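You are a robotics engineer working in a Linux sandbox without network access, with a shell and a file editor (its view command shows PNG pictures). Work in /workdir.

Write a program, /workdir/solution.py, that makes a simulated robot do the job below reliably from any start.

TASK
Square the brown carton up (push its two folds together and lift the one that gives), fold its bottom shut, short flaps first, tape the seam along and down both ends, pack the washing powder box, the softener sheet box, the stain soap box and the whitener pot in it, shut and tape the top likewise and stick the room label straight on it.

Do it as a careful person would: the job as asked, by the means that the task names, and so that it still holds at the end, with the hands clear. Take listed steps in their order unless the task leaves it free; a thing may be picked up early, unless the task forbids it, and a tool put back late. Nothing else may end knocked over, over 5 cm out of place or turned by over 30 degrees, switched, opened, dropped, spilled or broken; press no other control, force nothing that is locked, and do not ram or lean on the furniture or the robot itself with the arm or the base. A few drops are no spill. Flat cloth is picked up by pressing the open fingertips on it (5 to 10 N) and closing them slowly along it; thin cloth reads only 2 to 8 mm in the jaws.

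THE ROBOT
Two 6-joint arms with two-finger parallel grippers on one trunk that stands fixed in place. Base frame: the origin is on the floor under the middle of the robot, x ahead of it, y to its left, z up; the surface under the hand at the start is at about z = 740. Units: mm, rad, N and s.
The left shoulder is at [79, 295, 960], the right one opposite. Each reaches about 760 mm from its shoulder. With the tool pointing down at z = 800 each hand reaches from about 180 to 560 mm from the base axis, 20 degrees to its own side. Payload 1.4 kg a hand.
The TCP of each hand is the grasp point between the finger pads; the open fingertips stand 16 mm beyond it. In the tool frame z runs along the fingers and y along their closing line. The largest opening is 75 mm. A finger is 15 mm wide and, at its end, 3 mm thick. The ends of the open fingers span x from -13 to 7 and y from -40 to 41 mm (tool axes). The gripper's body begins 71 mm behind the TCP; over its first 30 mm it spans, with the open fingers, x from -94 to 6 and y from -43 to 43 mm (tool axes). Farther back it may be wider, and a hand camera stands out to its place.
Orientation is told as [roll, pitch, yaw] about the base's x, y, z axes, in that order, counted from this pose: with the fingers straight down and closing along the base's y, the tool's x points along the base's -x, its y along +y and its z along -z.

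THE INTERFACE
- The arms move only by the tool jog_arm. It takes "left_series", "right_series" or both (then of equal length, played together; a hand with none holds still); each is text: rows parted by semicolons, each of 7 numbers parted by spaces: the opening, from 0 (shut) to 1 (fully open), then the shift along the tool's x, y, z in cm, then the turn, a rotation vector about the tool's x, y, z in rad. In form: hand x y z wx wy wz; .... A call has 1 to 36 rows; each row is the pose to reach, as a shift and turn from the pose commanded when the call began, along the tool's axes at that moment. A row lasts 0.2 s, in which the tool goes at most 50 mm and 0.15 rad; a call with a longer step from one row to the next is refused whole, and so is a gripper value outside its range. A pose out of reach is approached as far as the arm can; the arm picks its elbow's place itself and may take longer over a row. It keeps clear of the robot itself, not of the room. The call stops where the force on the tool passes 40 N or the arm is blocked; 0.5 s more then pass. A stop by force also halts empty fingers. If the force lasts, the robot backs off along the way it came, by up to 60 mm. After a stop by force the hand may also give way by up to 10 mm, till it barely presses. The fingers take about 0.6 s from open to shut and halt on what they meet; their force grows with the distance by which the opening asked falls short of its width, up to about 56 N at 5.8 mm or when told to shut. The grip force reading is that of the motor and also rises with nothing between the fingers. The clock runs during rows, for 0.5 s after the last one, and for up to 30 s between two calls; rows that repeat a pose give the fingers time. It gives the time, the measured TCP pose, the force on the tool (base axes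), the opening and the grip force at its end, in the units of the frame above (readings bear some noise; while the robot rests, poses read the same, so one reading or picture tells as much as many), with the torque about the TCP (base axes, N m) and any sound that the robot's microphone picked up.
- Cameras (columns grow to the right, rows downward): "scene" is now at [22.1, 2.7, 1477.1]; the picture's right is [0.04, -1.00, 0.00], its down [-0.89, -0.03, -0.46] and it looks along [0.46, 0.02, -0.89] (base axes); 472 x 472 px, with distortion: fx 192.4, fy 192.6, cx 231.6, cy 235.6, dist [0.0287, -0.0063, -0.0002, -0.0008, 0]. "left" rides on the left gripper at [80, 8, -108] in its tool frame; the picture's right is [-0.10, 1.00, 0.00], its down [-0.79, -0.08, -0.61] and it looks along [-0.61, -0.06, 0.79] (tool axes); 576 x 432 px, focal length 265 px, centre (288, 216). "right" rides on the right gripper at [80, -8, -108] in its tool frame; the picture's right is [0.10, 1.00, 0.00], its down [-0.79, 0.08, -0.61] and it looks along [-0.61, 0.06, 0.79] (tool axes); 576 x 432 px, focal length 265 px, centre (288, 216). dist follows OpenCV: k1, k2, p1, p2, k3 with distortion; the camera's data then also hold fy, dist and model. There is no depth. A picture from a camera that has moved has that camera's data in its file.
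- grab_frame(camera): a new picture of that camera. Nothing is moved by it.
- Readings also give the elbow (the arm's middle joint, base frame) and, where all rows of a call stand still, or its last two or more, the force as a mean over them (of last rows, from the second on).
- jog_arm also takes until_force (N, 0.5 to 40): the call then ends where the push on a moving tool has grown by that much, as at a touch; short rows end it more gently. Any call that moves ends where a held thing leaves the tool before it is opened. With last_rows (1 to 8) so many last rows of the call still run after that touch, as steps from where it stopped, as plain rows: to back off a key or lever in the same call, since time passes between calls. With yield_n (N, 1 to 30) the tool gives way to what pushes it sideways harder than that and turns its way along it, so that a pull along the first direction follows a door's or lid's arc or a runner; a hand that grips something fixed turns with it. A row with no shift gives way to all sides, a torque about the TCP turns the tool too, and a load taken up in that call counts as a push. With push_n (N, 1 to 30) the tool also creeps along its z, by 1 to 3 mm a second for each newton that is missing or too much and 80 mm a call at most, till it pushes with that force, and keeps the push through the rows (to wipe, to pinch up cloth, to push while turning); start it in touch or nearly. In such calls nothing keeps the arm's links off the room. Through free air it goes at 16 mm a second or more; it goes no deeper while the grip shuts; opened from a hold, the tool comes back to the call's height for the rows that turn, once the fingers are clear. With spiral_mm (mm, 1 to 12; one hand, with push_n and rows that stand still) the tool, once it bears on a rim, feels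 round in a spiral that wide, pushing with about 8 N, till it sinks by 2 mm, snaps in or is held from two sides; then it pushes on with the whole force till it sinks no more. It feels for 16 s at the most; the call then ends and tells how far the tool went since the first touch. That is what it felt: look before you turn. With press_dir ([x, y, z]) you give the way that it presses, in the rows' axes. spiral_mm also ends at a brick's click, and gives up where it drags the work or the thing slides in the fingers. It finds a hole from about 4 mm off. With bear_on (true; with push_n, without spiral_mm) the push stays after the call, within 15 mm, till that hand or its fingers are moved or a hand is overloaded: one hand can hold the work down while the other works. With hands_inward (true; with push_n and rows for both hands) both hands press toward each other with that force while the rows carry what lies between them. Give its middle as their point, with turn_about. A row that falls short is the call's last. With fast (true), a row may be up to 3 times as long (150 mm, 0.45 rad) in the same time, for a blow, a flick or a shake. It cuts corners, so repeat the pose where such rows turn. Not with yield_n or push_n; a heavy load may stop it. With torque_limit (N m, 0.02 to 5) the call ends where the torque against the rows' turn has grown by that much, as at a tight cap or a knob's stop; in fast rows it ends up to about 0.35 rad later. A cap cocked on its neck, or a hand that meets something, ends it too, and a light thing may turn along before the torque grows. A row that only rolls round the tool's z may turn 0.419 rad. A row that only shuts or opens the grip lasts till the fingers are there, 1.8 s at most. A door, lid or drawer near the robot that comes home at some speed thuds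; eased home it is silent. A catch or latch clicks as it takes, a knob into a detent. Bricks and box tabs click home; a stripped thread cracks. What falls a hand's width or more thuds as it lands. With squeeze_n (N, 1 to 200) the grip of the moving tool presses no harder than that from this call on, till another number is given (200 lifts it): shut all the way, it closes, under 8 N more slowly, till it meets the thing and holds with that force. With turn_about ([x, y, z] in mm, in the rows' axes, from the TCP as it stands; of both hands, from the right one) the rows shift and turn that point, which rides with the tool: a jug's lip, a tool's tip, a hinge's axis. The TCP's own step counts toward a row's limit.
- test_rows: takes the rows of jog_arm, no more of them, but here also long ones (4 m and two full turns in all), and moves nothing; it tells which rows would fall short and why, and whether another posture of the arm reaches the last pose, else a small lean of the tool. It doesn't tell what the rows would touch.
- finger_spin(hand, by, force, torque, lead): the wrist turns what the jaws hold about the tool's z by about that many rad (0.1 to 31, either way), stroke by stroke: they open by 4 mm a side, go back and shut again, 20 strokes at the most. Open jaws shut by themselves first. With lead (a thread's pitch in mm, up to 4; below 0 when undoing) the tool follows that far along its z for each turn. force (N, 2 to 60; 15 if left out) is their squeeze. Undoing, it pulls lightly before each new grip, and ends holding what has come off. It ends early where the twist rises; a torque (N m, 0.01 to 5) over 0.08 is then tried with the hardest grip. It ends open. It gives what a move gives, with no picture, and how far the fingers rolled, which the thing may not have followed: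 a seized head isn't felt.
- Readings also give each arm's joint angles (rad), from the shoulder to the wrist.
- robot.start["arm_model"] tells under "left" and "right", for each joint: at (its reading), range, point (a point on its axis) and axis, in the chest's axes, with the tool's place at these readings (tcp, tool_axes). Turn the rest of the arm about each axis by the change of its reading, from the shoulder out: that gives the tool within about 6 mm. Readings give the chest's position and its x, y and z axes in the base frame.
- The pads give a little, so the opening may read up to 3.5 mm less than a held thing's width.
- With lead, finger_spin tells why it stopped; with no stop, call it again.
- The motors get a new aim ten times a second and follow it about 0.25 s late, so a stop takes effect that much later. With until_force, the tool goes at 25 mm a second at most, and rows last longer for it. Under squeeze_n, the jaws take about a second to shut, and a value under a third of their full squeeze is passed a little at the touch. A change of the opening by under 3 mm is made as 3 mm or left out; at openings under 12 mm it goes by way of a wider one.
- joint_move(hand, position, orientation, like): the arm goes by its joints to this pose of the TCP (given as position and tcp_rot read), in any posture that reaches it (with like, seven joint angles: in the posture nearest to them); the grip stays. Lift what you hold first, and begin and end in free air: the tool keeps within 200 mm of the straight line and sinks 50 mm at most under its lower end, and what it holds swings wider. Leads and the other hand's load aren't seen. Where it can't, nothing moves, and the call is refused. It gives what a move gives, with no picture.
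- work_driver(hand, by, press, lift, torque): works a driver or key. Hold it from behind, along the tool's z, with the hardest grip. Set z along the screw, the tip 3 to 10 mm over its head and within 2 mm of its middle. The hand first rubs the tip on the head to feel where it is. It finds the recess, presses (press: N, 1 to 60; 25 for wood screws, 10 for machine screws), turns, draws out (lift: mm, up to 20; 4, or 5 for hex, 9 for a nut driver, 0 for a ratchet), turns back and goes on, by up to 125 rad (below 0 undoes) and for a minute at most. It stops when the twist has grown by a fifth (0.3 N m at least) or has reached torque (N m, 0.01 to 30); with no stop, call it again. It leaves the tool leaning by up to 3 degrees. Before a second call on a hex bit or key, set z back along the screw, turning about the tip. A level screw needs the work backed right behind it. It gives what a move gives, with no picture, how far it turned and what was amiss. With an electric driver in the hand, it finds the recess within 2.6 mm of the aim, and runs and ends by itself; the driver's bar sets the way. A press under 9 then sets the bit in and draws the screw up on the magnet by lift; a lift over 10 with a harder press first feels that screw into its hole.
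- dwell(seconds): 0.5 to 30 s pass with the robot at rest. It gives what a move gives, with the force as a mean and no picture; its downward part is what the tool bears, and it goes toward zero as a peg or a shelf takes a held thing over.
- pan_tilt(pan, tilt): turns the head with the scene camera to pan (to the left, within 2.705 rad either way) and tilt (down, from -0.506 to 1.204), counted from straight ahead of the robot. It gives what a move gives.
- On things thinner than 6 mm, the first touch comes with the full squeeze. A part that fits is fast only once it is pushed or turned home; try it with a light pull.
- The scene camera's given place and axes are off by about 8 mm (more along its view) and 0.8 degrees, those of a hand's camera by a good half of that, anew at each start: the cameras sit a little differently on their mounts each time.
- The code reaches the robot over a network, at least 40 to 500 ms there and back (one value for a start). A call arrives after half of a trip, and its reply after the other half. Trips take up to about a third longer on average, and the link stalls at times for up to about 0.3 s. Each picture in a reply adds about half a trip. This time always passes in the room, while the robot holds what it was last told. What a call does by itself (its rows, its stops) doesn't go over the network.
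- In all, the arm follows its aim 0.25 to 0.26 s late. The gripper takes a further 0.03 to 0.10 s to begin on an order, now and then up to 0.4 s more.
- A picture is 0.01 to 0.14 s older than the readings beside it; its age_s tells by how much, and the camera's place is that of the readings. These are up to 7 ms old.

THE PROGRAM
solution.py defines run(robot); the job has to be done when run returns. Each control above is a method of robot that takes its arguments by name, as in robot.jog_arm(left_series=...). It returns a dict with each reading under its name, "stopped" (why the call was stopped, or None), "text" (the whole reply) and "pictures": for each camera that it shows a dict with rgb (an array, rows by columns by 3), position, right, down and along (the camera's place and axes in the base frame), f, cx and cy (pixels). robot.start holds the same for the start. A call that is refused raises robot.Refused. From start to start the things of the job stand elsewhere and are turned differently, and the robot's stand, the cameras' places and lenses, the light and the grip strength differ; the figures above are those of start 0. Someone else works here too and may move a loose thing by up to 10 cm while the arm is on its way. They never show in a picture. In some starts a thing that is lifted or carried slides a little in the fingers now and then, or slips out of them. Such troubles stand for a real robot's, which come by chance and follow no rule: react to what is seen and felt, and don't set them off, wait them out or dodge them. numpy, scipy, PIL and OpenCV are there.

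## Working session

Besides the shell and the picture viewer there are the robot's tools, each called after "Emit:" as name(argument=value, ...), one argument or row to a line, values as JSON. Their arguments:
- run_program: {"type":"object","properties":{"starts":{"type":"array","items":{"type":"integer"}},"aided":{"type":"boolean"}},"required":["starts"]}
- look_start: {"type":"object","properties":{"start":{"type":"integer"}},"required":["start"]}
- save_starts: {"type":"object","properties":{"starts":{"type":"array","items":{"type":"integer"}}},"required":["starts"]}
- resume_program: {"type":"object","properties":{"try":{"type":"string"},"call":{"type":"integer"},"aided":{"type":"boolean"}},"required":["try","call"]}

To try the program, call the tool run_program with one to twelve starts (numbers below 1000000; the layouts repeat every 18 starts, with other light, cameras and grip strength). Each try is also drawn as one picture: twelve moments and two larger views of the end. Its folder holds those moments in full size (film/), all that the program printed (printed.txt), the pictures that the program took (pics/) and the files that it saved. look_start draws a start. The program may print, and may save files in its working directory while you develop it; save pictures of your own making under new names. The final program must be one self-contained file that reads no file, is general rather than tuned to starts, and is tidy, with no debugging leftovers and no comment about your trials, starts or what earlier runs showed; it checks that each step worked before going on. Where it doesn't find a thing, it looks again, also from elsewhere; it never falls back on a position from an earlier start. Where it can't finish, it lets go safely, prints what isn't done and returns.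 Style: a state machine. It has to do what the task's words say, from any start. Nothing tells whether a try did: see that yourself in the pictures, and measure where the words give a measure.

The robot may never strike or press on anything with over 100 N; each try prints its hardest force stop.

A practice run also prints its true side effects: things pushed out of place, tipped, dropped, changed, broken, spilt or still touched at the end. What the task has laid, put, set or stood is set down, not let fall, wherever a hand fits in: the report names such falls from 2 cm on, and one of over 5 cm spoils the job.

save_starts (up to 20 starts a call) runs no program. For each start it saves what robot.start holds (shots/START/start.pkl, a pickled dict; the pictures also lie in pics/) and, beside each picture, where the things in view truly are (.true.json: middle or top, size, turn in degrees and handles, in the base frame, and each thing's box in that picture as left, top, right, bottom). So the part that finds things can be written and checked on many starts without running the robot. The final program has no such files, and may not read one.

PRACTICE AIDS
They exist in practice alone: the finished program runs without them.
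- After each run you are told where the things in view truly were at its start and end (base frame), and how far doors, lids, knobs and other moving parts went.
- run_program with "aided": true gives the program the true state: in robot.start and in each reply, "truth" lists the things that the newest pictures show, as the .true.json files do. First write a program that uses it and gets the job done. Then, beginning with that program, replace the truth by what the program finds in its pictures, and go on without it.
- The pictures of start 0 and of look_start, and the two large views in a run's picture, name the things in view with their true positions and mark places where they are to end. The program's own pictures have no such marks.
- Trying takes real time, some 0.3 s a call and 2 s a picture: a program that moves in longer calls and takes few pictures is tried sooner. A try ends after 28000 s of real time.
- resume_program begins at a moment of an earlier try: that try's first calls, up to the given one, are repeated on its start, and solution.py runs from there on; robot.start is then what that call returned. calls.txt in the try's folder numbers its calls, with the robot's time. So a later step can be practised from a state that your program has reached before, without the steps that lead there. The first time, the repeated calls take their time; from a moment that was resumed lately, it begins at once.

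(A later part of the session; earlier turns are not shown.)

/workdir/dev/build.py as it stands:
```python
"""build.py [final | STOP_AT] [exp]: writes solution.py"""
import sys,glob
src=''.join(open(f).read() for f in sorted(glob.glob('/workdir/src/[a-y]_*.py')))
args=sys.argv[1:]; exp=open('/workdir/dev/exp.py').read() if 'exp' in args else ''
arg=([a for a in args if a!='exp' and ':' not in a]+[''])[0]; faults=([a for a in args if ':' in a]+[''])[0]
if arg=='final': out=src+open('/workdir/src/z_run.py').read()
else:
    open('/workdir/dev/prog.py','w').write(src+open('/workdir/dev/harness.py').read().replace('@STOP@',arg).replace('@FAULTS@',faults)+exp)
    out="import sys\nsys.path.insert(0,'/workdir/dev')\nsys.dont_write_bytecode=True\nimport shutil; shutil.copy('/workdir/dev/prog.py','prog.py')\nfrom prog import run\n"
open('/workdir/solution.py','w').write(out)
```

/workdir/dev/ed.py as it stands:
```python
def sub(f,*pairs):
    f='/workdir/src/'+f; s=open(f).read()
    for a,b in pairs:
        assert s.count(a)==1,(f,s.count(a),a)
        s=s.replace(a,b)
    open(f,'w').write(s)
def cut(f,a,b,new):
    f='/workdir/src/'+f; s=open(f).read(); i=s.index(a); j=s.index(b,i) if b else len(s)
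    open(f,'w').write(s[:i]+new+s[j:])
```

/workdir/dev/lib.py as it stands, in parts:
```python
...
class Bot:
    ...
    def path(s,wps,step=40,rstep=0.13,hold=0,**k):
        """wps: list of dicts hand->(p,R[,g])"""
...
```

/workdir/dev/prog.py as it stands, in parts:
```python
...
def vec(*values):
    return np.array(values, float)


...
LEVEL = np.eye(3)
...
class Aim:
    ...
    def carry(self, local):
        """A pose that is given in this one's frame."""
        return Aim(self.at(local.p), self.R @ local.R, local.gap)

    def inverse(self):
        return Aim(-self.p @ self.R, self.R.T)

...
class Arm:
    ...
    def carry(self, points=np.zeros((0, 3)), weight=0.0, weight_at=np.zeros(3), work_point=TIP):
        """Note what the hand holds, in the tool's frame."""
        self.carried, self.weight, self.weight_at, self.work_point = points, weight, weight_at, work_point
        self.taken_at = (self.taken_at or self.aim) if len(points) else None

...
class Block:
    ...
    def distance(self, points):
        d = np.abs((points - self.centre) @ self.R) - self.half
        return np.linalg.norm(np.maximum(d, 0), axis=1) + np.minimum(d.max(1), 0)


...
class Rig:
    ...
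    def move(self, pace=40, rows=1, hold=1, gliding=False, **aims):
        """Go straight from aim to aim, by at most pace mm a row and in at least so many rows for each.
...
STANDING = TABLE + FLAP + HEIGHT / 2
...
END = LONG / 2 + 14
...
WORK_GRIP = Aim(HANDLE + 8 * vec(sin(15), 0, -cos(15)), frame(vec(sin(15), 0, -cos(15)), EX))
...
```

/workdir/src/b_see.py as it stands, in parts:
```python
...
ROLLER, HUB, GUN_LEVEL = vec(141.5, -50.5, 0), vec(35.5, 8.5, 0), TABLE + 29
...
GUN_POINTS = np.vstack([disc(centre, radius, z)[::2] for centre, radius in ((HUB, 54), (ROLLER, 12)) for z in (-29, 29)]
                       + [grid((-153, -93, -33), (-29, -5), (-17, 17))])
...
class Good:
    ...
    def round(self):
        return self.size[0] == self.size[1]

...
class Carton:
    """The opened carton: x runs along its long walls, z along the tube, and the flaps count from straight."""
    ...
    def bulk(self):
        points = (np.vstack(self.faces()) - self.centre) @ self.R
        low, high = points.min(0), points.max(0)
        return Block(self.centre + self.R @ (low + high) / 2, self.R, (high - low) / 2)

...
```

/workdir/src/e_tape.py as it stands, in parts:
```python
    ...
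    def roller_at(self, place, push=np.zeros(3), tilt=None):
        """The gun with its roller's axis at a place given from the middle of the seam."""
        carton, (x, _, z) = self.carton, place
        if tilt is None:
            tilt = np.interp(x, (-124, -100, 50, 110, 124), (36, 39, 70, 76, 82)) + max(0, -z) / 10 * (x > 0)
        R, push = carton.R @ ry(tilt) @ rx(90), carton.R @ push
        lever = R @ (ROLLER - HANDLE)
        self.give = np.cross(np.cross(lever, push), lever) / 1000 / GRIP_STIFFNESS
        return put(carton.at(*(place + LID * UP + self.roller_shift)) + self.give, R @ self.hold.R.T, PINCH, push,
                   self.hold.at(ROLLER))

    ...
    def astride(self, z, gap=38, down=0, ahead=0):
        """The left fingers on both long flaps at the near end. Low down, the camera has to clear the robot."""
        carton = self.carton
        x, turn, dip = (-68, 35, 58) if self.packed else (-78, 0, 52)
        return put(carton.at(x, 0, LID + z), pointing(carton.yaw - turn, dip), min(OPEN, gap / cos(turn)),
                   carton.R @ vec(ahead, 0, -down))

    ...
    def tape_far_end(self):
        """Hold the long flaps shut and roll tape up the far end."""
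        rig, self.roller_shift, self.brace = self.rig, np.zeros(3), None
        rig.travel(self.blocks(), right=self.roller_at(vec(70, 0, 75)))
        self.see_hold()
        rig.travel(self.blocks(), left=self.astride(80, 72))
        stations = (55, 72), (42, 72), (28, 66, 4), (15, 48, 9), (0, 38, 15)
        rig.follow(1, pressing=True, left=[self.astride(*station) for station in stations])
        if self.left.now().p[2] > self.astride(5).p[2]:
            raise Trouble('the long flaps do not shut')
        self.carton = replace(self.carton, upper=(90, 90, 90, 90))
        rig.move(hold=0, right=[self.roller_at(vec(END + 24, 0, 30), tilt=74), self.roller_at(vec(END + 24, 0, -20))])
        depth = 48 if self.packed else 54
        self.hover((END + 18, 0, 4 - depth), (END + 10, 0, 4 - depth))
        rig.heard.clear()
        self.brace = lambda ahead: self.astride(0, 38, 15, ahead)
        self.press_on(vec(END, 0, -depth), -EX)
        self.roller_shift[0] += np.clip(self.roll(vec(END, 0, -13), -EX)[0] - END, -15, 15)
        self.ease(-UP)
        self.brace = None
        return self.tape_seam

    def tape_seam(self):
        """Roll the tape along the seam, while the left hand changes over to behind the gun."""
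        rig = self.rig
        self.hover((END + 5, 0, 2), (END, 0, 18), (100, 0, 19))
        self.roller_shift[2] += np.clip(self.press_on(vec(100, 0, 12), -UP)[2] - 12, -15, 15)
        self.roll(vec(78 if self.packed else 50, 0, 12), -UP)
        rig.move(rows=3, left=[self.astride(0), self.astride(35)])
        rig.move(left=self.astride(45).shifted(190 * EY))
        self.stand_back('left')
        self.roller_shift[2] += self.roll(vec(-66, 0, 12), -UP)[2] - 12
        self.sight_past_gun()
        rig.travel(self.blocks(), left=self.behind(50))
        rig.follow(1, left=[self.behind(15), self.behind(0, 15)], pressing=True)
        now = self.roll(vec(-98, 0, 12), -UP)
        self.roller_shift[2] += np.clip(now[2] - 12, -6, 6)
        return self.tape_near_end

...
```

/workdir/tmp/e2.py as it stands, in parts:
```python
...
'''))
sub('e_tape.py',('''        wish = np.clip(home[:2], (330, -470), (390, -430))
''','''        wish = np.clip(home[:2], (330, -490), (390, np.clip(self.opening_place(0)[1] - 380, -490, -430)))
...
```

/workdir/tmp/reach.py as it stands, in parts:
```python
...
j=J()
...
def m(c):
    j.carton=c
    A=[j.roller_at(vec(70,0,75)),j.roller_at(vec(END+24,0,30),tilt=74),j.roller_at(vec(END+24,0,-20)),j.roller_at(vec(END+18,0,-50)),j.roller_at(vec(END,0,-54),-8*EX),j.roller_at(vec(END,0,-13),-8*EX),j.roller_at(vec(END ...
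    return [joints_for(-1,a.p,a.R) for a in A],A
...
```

```bash
cd /workdir && python - <<'E'
import sys; sys.path.insert(0,'dev')
from ed import *
sub('e_tape.py',
("""            tilt = np.interp(x, (-124, -100, 50, 110, 124), (36, 39, 70, 76, 82)) + max(0, -z) / 10 * (x > 0)
""","""            upright = np.interp(z, (-54, -13, 18), (87.4, 83.3, 77))
            tilt = np.interp(x, (-END, -100, 50, 110, END, END + 26), (36, 39, 70, 76, upright, upright - 8))
"""),
("""        self.carton = replace(self.carton, upper=(90, 90, 90, 90))
        rig.move(hold=0, right=[self.roller_at(vec(END + 24, 0, 30), tilt=74), self.roller_at(vec(END + 24, 0, -20))])
""","""        rig.move(hold=0, right=[self.roller_at(vec(END + 24, 0, z)) for z in (30, -20)])
"""),
("""        rig.move(rows=3, left=[self.astride(0), self.astride(35)])
""","""        self.carton = replace(self.carton, upper=(90, 90, 90, 90))
        rig.move(rows=3, left=[self.astride(0), self.astride(35)])
"""))
E
python dev/build.py; sed -i 's/,tilt=74)/)/' tmp/reach.py; cat >> tmp/reach.py <<'E'
j.hold=WORK_GRIP.inverse(); c=Carton(vec(390,-35,STANDING),LEVEL,upper=(90,)*4); r,A=m(c)
A.append(j.roller_at(vec(END+10,0,-50)))
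print(GUN_POINTS.round().tolist(), ROLLER, HUB)
for a in A:
    g=a.carry(j.hold); P=g.p+GUN_POINTS@g.R.T; d=c.bulk().distance(P); print(np.sort(d)[:6].round(), np.argsort(d)[:6])
E
python tmp/reach.py | grep -v "^14[369]_.* 4 \["| awk 'NR<=15 || /start77|start85|start87/ || NR>40'; grep -n "GUN_POINTS =" -B14 -A4 src/b_see.py
```

```text
[-2.6 -1.5  0.  -1.5  0.  -2.1] [3.  2.1 3.1 1.5 3.1 2.1]
375 -39 0 [0.46 0.42 0.38 0.36 0.34 0.36 0.38 0.39 0.42] [ 0.29  0.33  1.29  0.53  0.45 -0.91] [ 488.  -31. 1134.]
388 -45 4 [0.37 0.35 0.32 0.31 0.29 0.31 0.32 0.33 0.35] [ 0.28  0.46  1.08  0.73  0.39 -1.03] [ 501.  -29. 1134.]
400 -35 0 [0.45 0.41 0.38 0.35 0.34 0.36 0.37 0.38 0.41] [ 0.28  0.45  1.13  0.59  0.45 -0.92] [ 513.  -27. 1134.]
400 -35 6 [0.36 0.34 0.31 0.23 0.13 0.15 0.21 0.27 0.33] [ 0.29  0.58  0.9   0.82  0.37 -1.06] [ 512.  -15. 1134.]
400 -35 -6 [0.55 0.49 0.45 0.42 0.4  0.43 0.45 0.46 0.49] [ 0.28  0.35  1.29  0.43  0.53 -0.81] [ 514.  -39. 1134.]
420 -35 0 [0.43 0.4  0.37 0.35 0.3  0.3  0.34 0.38 0.4 ] [ 0.27  0.55  0.97  0.66  0.44 -0.93] [ 533.  -27. 1134.]
400 0 0 [0.52 0.47 0.43 0.41 0.39 0.41 0.43 0.44 0.47] [ 0.36  0.48  1.1   0.51  0.51 -0.83] [ 513.    8. 1134.]
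400 -70 0 [0.37 0.35 0.32 0.31 0.29 0.31 0.32 0.33 0.34] [ 0.21  0.44  1.12  0.72  0.38 -1.03] [ 513.  -62. 1134.]
350 -35 0 [0.49 0.44 0.4  0.38 0.36 0.38 0.4  0.41 0.44] [ 0.32  0.23  1.43  0.46  0.48 -0.87] [ 463.  -27. 1134.]
420 -20 -15 [0.73 0.65 0.59 0.56 0.53 0.56 0.59 0.61 0.66] [ 0.29  0.33  1.64  0.    0.69 -0.68] [ 532.  -42. 1063.]
400 -30 -15 [0.73 0.64 0.58 0.55 0.52 0.56 0.58 0.6  0.65] [ 0.28  0.24  1.74 -0.02  0.68 -0.68] [ 512.  -52. 1063.]
440 -20 -15 [0.71 0.64 0.58 0.55 0.52 0.56 0.58 0.6  0.64] [ 0.28  0.4   1.53  0.04  0.67 -0.69] [ 552.  -42. 1063.]
420 10 -15 [0.8  0.71 0.65 0.61 0.58 0.62 0.65 0.67 0.72] [ 0.36  0.36  1.6  -0.02  0.75 -0.64] [ 532.  -12. 1063.]
420 -20 -5 [0.55 0.5  0.45 0.43 0.4  0.43 0.45 0.47 0.5 ] [ 0.3   0.45  1.44  0.18  0.53 -0.81] [ 534.  -22. 1063.]
273-
274-def oblong(x0, y0, x1, y1, z):
275-    return np.array([(x0, y0, z), (x1, y0, z), (x1, y1, z), (x0, y1, z)], float)
276-
277-
278-def prism(top, depth):
279-    bottom = top - depth * UP
280-    return [top, bottom] + [np.array([top[i - 1], top[i], bottom[i], bottom[i - 1]]) for i in range(len(top))]
281-
282-
283-# The gun's x runs from its handle towards its roller, its z across the tape.
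284-ROLLER, HUB, GUN_LEVEL = vec(141.5, -50.5, 0), vec(35.5, 8.5, 0), TABLE + 29
285-GUN_FACES = {RED: [disc(HUB, 37, 23.5)] + prism(oblong(-152, -27.7, -27, -6.3, 17.5), 35),
286-             ORANGE: prism(disc(HUB, 54, 24), 48)}
287:GUN_POINTS = np.vstack([disc(centre, radius, z)[::2] for centre, radius in ((HUB, 54), (ROLLER, 12)) for z in (-29, 29)]
288-                       + [grid((-153, -93, -33), (-29, -5), (-17, 17))])
289-
290-
291-def gun_scene(views, gun):
```

```bash
cd /workdir && ls runs/148_start127/pics | grep png | tr '\n' ' '; ls runs/148_start127/film
```

```text
000_left.png 000_right.png 000_scene.png 006_scene.png 008_scene.png 009_scene.png 013_left.png 016_left.png 018_left.png 021_left.png 023_left.png 030_right.png 033_right.png 037_right.png 039_right.png 042_right.png 045_scene.png 047_scene.png 048_scene.png 060_scene.png 070_scene.png 072_left.png 075_left.png 077_left.png 080_left.png 082_left.png 085_left.png 087_left.png 091_right.png 094_right.png 096_right.png 098_right.png 101_right.png 103_right.png 106_right.png 108_scene.png 110_scene.png 111_scene.png 113_scene.png 115_right.png 126_scene.png 127_scene.png 155_scene.png 163_scene.png 173_scene.png 223_scene.png 240_scene.png 242_scene.png 243_scene.png 245_right.png 249_right.png 254_right.png 296_scene.png 331_scene.png 352_scene.png 358_scene.png 379_scene.png 385_scene.png 406_scene.png 412_scene.png 432_scene.png 438_scene.png 458_scene.png 465_scene.png 481_left.png 482_scene.png 485_scene.png 487_left.png 504_left.png 505_scene.png 507_left.png 525_left.png 526_scene.png 528_left.png 546_left.png 547_scene.png 549_left.png 566_left.png 567_scene.png 569_scene.png 575_left.png 576_scene.png 617_scene.png 652_scene.png 654_scene.png 655_scene.png 657_right.png 667_scene.png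 668_scene.png 670_right.png 676_right.png 680_right.png 720_scene.png 753_scene.png 755_right.png 768_scene.png 769_scene.png 771_right.png 779_right.png 805_scene.png 824_scene.png 00_0s.png
01_89s.png
02_275s.png
03_432s.png
04_577s.png
05_711s.png
06_911s.png
07_1032s.png
08_1166s.png
09_1199s.png
10_1449s.png
11_1488s.png
```

```bash
cd /workdir && python tmp/reach.py 2>&1 | tail -11; python tmp/reach.py | grep "start77\|start85\|start87"; python - <<'E'
import cv2,numpy as np
d='runs/148_start127/pics/'
a=[]
for n in '331 352 358 379 385 406 412 432 438 458 465 667'.split():
    im=cv2.resize(cv2.imread(d+n+'_scene.png')[165:295,175:305],(320,320),interpolation=cv2.INTER_CUBIC); cv2.putText(im,n,(4,16),0,.55,(0,0,255),2); a.append(im)
cv2.imwrite('tmp/o.png',np.vstack([np.hstack(a[i:i+4]) for i in (0,4,8)]))
E
```

```text
[[90.0, 8.0, -29.0], [82.0, 36.0, -29.0], [63.0, 55.0, -29.0], [36.0, 62.0, -29.0], [9.0, 55.0, -29.0], [-11.0, 36.0, -29.0], [-18.0, 9.0, -29.0], [-11.0, -19.0, -29.0], [8.0, -38.0, -29.0], [35.0, -46.0, -29.0], [63.0, -38.0, -29.0], [82.0, -19.0, -29.0], [90.0, 8.0, 29.0], [82.0, 36.0, 29.0], [63.0, 55.0, 29.0], [36.0, 62.0, 29.0], [9.0, 55.0, 29.0], [-11.0, 36.0, 29.0], [-18.0, 9.0, 29.0], [-11.0, -19.0, 29.0], [8.0, -38.0, 29.0], [35.0, -46.0, 29.0], [63.0, -38.0, 29.0], [82.0, -19.0, 29.0], [154.0, -50.0, -29.0], [152.0, -44.0, -29.0], [148.0, -40.0, -29.0], [142.0, -38.0, -29.0], [136.0, -40.0, -29.0], [131.0, -44.0, -29.0], [130.0, -50.0, -29.0], [131.0, -56.0, -29.0], [136.0, -61.0, -29.0], [142.0, -62.0, -29.0], [148.0, -61.0, -29.0], [152.0, -57.0, -29.0], [154.0, -50.0, 29.0], [152.0, -44.0, 29.0], [148.0, -40.0, 29.0], [142.0, -38.0, 29.0], [136.0, -40.0, 29.0], [131.0, -44.0, 29.0], [130.0, -50.0, 29.0], [131.0, -56.0, 29.0], [136.0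, -61.0, 29.0], [142.0, -62.0, 29.0], [148.0, -61.0, 29.0], [152.0, -57.0, 29.0], [-153.0, -29.0, -17.0], [-153.0, -29.0, 17.0], [-153.0, -5.0, -17.0], [-153.0, -5.0, 17.0], [-93.0, -29.0, -17.0], [-93.0, -29.0, 17.0], [-93.0, -5.0, -17.0], [-93.0, -5.0, 17.0], [-33.0, -29.0, -17.0], [-33.0, -29.0, 17.0], [-33.0, -5.0, -17.0], [-33.0, -5.0, 17.0]] [141.5 -50.5   0. ] [35.5  8.5  0. ]
[64. 64. 64. 64. 67. 67.] [47 35 24 36 34 46]
[36. 36. 37. 37. 39. 39.] [46 34 33 45 47 35]
[25. 25. 25. 25. 28. 28.] [45 33 32 44 46 34]
[18. 18. 19. 19. 21. 21.] [45 33 32 44 46 34]
[-8. -8. -7. -7. -6. -6.] [45 33 32 44 46 34]
[-8. -8. -7. -7. -6. -6.] [45 33 32 44 46 34]
[6. 6. 8. 8. 9. 9.] [45 33 34 46 44 32]
[11. 11. 11. 11. 16. 16.] [46 34 35 47 45 33]
[ 8.  8.  8.  8. 11. 11.] [24 47 36 35 37 25]
[10. 10. 11. 11. 13. 13.] [45 33 32 44 46 34]
143_start77 0 [392. -45.] 2.4 min 0.38 4 [ 3. -1.  2.] [-2.3  3.5  1.4]
143_start77 4 [405. -13.] -19.6 min 0.67 4 [-1.  2.  5.] [-1.6  1.3  0.2]
143_start85 0 [395. -35.] 3.7 min 0.33 4 [-2.  0. -0.] [-1.7  0.4  0.8]
143_start85 4 [396. -10.] -21.8 min 0.68 4 [0. 1. 2.] [-1.2  0.4  0.8]
143_start87 0 [398. -37.] 1.2 min 0.38 4 [-1.  2.  5.] [-1.7  2.5  0.5]
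143_start87 4 [399.  -7.] -25.1 min 0.77 4 [-3.  3.  3.] [-1.5  2.1 -0.3]
```

View /workdir/tmp/o.png

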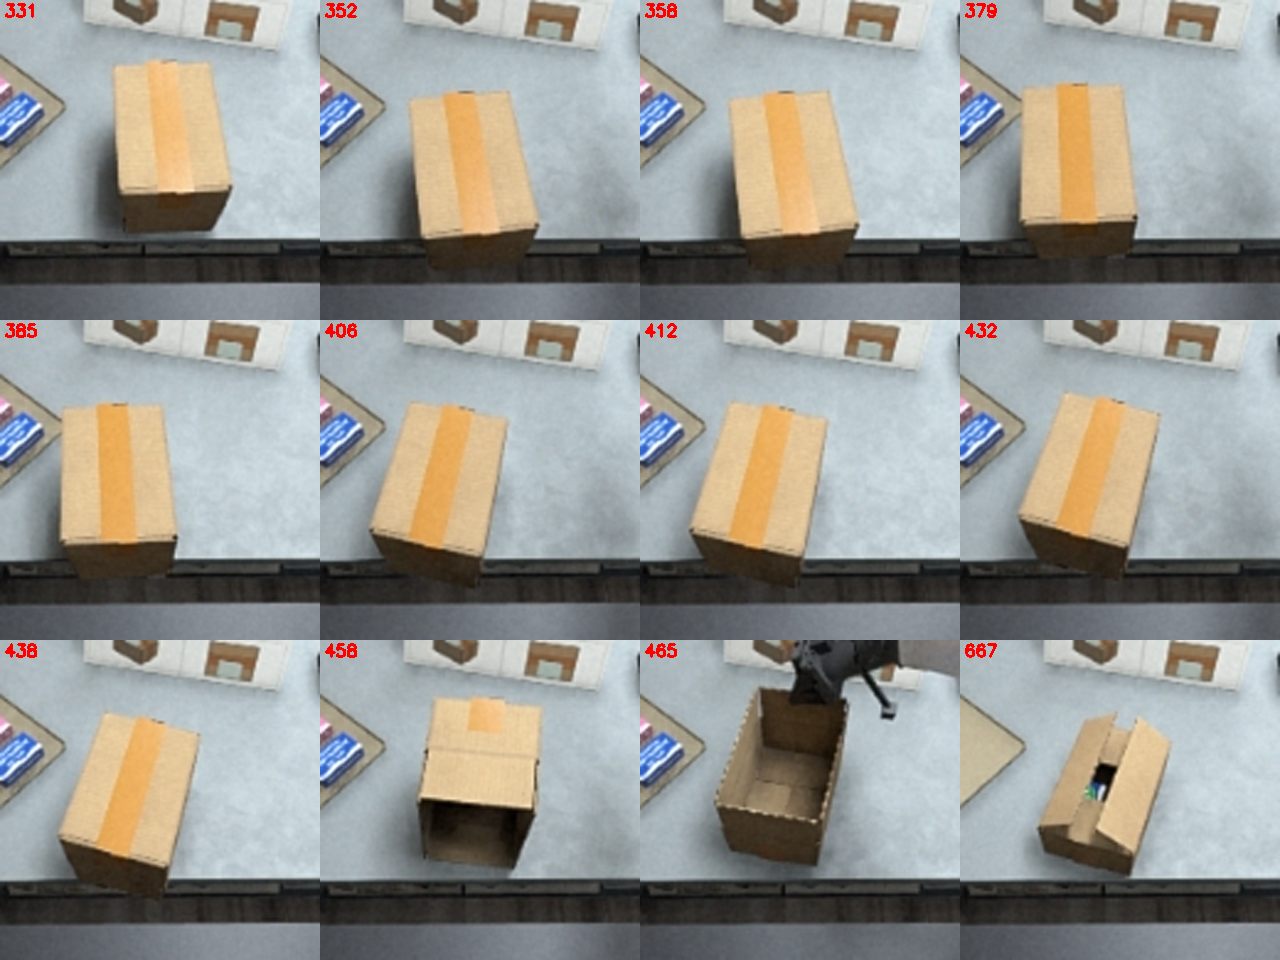

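Emit:
run_program(
  starts=[120,127,135],
  aided=true,
)

```text
start 120: the program ran to its end; ended at 1343 s after 721 calls; force stops 0; side effects: none; picture: runs/151_start120/film.png
truly, at the start (base frame, mm): washing powder box middle [558.0, 283.0, 760.0], turned 77.0 degrees; brown carton inside top [293.0, 19.0, 818.0], turned -97.0 degrees; softener sheet box middle [475.0, 302.0, 757.0], turned 77.0 degrees; stain soap box middle [377.0, 280.0, 757.0], turned 77.0 degrees; whitener pot middle [396.0, 364.0, 764.0], turned 77.0 degrees; room label middle [576.0, -403.0, 815.0], turned -82.0 degrees; brown carton back bottom flap middle [230.0, -124.0, 751.0], turned to 0.0 degrees (shut 90.0, open 0.0); brown carton back wall middle [316.0, -135.0, 751.0], turned to 178.0 degrees (shut 90.0, open 0.0); brown carton front bottom flap middle [249.0, 24.0, 742.0], turned to 0.0 degrees (shut 90.0, open 0.0); brown carton left bottom flap middle [257.0, 59.0, 748.0], turned to 0.0 degrees (shut 90.0, open 0.0); brown carton left wall middle [339.0, 48.0, 748.0], turned to 2.0 degrees (shut 90.0, open 0.0); brown carton back top flap middle [402.0, -146.0, 751.0], turned to 0.0 degrees (shut 90.0, open 0.0); brown carton front top flap middle [420.0, 3.0, 742.0], turned to 0.0 degrees (shut 90.0, open 0.0); brown carton left top flap middle [421.0, 38.0, 748.0], turned to 0.0 degrees (shut 90.0, open 0.0); red tape gun middle [341.0, -372.0, 769.0], turned -3.0 degrees; goods tray middle [473.0, 302.0, 746.0], turned 77.0 degrees
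truly, at the end (base frame, mm): brown carton middle [428.0, 33.0, 790.0], turned -13.0 degrees; washing powder box middle [406.0, -4.0, 763.0], turned 166.0 degrees; softener sheet box middle [391.0, -75.0, 759.0], turned 166.0 degrees; stain soap box middle [390.0, -73.0, 785.0], turned 78.0 degrees; whitener pot middle [400.0, -2.0, 799.0], turned 90.0 degrees; room label middle [429.0, -14.0, 840.0], turned -105.0 degrees; red tape gun middle [340.0, -372.0, 769.0], turned -2.0 degrees; goods tray middle [473.0, 302.0, 746.0], turned 77.0 degrees; label feeder middle [602.0, -399.0, 777.0], turned -82.0 degrees; brown carton back wall middle [399.0, -118.0, 790.0], turned to 92.6 degrees (shut 90.0, open 0.0)
truly, parts that move: brown carton back bottom flap turns from 90 (shut) to 0 (open) degrees: 0 at the start, -1.5 to 90.4 on the way, 90 at the end; brown carton back wall turns from 90 (shut) to 0 (open) degrees: 178 at the start, 45 to 178 on the way, 92.6 at the end; brown carton front bottom flap turns from 90 (shut) to 0 (open) degrees: 0 at the start, -12.6 to 90.4 on the way, 90 at the end; brown carton left bottom flap turns from 90 (shut) to 0 (open) degrees: 0 at the start, -19.2 to 151.8 on the way, 89.7 at the end; brown carton left wall turns from 90 (shut) to 0 (open) degrees: 2 at the start, 2 to 135 on the way, 87.4 at the end; brown carton back top flap turns from 90 (shut) to 0 (open) degrees: 0 at the start, 0 to 90.3 on the way, 90.3 at the end; brown carton front top flap turns from 90 (shut) to 0 (open) degrees: 0 at the start, -1.5 to 90.3 on the way, 90.3 at the end; brown carton left top flap turns from 90 (shut) to 0 (open) degrees: 0 at the start, -102.6 to 100.3 on the way, 90 at the end
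open_carton: a finger slipped over its fold
pick_good: a finger came down on the washing powder box
pick_good: the left hand cannot reach [573. 292. 862.]
stick_label@678 press_label@698 end@721 clock 1342 real 1814 mid(413,-42,790) y-13 t90 room l[429,-14,840] y-105 t0 [839,840] TODO 0

start 127: the program ran to its end; ended at 1296 s after 688 calls; force stops 0; side effects: none; picture: runs/151_start127/film.png
truly, at the start (base frame, mm): washing powder box middle [496.0, 240.0, 760.0], turned -41.0 degrees; brown carton inside top [380.0, -67.0, 818.0], turned -83.0 degrees; softener sheet box middle [551.0, 305.0, 757.0], turned -41.0 degrees; stain soap box middle [577.0, 402.0, 757.0], turned -41.0 degrees; whitener pot middle [643.0, 346.0, 764.0], turned -41.0 degrees; room label middle [680.0, -435.0, 815.0], turned -94.0 degrees; brown carton front bottom flap middle [337.0, -72.0, 742.0], turned to 0.0 degrees (shut 90.0, open 0.0); brown carton left bottom flap middle [336.0, -37.0, 748.0], turned to 0.0 degrees (shut 90.0, open 0.0); brown carton back bottom flap middle [355.0, -221.0, 751.0], turned to 0.0 degrees (shut 90.0, open 0.0); brown carton left wall middle [418.0, -27.0, 748.0], turned to 2.0 degrees (shut 90.0, open 0.0); brown carton back wall middle [441.0, -210.0, 751.0], turned to 178.0 degrees (shut 90.0, open 0.0); brown carton left top flap middle [499.0, -16.0, 748.0], turned to 0.0 degrees (shut 90.0, open 0.0); brown carton front top flap middle [508.0, -50.0, 742.0], turned to 0.0 degrees (shut 90.0, open 0.0); brown carton back top flap middle [527.0, -199.0, 751.0], turned to 0.0 degrees (shut 90.0, open 0.0); goods tray middle [553.0, 307.0, 746.0], turned -41.0 degrees; red tape gun middle [457.0, -474.0, 769.0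], turned 4.0 degrees
truly, at the end (base frame, mm): brown carton middle [397.0, 49.0, 790.0], turned -6.0 degrees; washing powder box middle [370.0, 10.0, 762.0], turned -6.0 degrees; brown carton inside top [389.0, -27.0, 748.0], turned -6.0 degrees; softener sheet box middle [371.0, -57.0, 759.0], turned -6.0 degrees; stain soap box middle [376.0, -59.0, 785.0], turned -96.0 degrees; whitener pot middle [373.0, 10.0, 798.0], turned -62.0 degrees; room label middle [392.0, 5.0, 840.0], turned -95.0 degrees; red tape gun middle [458.0, -476.0, 769.0], turned 4.0 degrees
truly, parts that move: brown carton front bottom flap turns from 90 (shut) to 0 (open) degrees: 0 at the start, -15.9 to 90.4 on the way, 90 at the end; brown carton left bottom flap turns from 90 (shut) to 0 (open) degrees: 0 at the start, -18.7 to 146.8 on the way, 89.7 at the end; brown carton back bottom flap turns from 90 (shut) to 0 (open) degrees: 0 at the start, -1.7 to 90.4 on the way, 90 at the end; brown carton left wall turns from 90 (shut) to 0 (open) degrees: 2 at the start, 2 to 135 on the way, 87.4 at the end; brown carton back wall turns from 90 (shut) to 0 (open) degrees: 178 at the start, 45 to 178 on the way, 92.6 at the end; brown carton left top flap turns from 90 (shut) to 0 (open) degrees: 0 at the start, -99.4 to 100.2 on the way, 90 at the end; brown carton front top flap turns from 90 (shut) to 0 (open) degrees: 0 at the start, -1.4 to 90.3 on the way, 90.3 at the end; brown carton back top flap turns from 90 (shut) to 0 (open) degrees: 0 at the start, -0.1 to 90.3 on the way, 90.2 at the end
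take_gun: the gun slipped out of the hand
stick_label@643 press_label@664 end@688 clock 1295 real 1795 F(397,49,790) y-6 t90 room l[392,5,840] y-95 t0 [840,840] TODO 0

start 135: the program ran to its end; ended at 1308 s after 716 calls; force stops 0; side effects: none; picture: runs/151_start135/film.png
truly, at the start (base frame, mm): brown carton middle [299.0, 5.0, 742.0], turned -90.0 degrees; washing powder box middle [227.0, 293.0, 760.0], turned -71.0 degrees; brown carton inside top [257.0, 5.0, 818.0], turned -90.0 degrees; softener sheet box middle [307.0, 320.0, 757.0], turned -71.0 degrees; stain soap box middle [379.0, 390.0, 757.0], turned -71.0 degrees; whitener pot middle [407.0, 309.0, 764.0], turned -71.0 degrees; room label middle [519.0, -370.0, 815.0], turned -90.0 degrees; goods tray middle [310.0, 321.0, 746.0], turned -71.0 degrees; brown carton left wall middle [299.0, 40.0, 748.0], turned to 2.0 degrees (shut 90.0, open 0.0); brown carton front bottom flap middle [213.0, 5.0, 742.0], turned to 0.0 degrees (shut 90.0, open 0.0); brown carton left bottom flap middle [217.0, 40.0, 748.0], turned to 0.0 degrees (shut 90.0, open 0.0); brown carton back wall middle [299.0, -145.0, 751.0], turned to 178.0 degrees (shut 90.0, open 0.0); brown carton back bottom flap middle [213.0, -145.0, 751.0], turned to 0.0 degrees (shut 90.0, open 0.0); brown carton left top flap middle [382.0, 40.0, 748.0], turned to 0.0 degrees (shut 90.0, open 0.0); brown carton front top flap middle [386.0, 5.0, 742.0], turned to 0.0 degrees (shut 90.0, open 0.0); brown carton back top flap middle [386.0, -145.0, 751.0], turned to 0.0 degrees (shut 90.0, open 0.0)
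truly, at the end (base frame, mm): brown carton middle [413.0, 40.0, 790.0], turned -18.0 degrees; washing powder box middle [389.0, 8.0, 763.0], turned -19.0 degrees; brown carton inside top [389.0, -33.0, 748.0], turned -18.0 degrees; softener sheet box middle [367.0, -60.0, 759.0], turned -21.0 degrees; stain soap box middle [376.0, -63.0, 784.0], turned -106.0 degrees; whitener pot middle [386.0, 4.0, 799.0], turned -60.0 degrees; room label middle [398.0, -6.0, 840.0], turned -109.0 degrees; red tape gun middle [334.0, -381.0, 769.0], turned -7.0 degrees; goods tray middle [310.0, 321.0, 746.0], turned -71.0 degrees; label feeder middle [545.0, -370.0, 777.0], turned -90.0 degrees; brown carton back wall middle [366.0, -106.0, 790.0], turned to 90.3 degrees (shut 90.0, open 0.0)
truly, parts that move: brown carton left wall turns from 90 (shut) to 0 (open) degrees: 2 at the start, 2 to 135 on the way, 89.7 at the end; brown carton front bottom flap turns from 90 (shut) to 0 (open) degrees: 0 at the start, -14.5 to 90.5 on the way, 90 at the end; brown carton left bottom flap turns from 90 (shut) to 0 (open) degrees: 0 at the start, -19 to 146.2 on the way, 89.7 at the end; brown carton back wall turns from 90 (shut) to 0 (open) degrees: 178 at the start, 45 to 178 on the way, 90.3 at the end; brown carton back bottom flap turns from 90 (shut) to 0 (open) degrees: 0 at the start, -1.4 to 90.5 on the way, 90 at the end; brown carton left top flap turns from 90 (shut) to 0 (open) degrees: 0 at the start, -101.3 to 100.2 on the way, 90 at the end; brown carton front top flap turns from 90 (shut) to 0 (open) degrees: 0 at the start, -3 to 90.4 on the way, 90.3 at the end; brown carton back top flap turns from 90 (shut) to 0 (open) degrees: 0 at the start, 0 to 90.3 on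 the way, 90.2 at the end
stow_good: the stain soap box is not in the hand
stick_label@672 press_label@693 end@716 clock 1307 real 1835 mid(389,-33,790) y-18 t90 room l[398,-6,840] y-109 t0 [839,840] TODO 0
```

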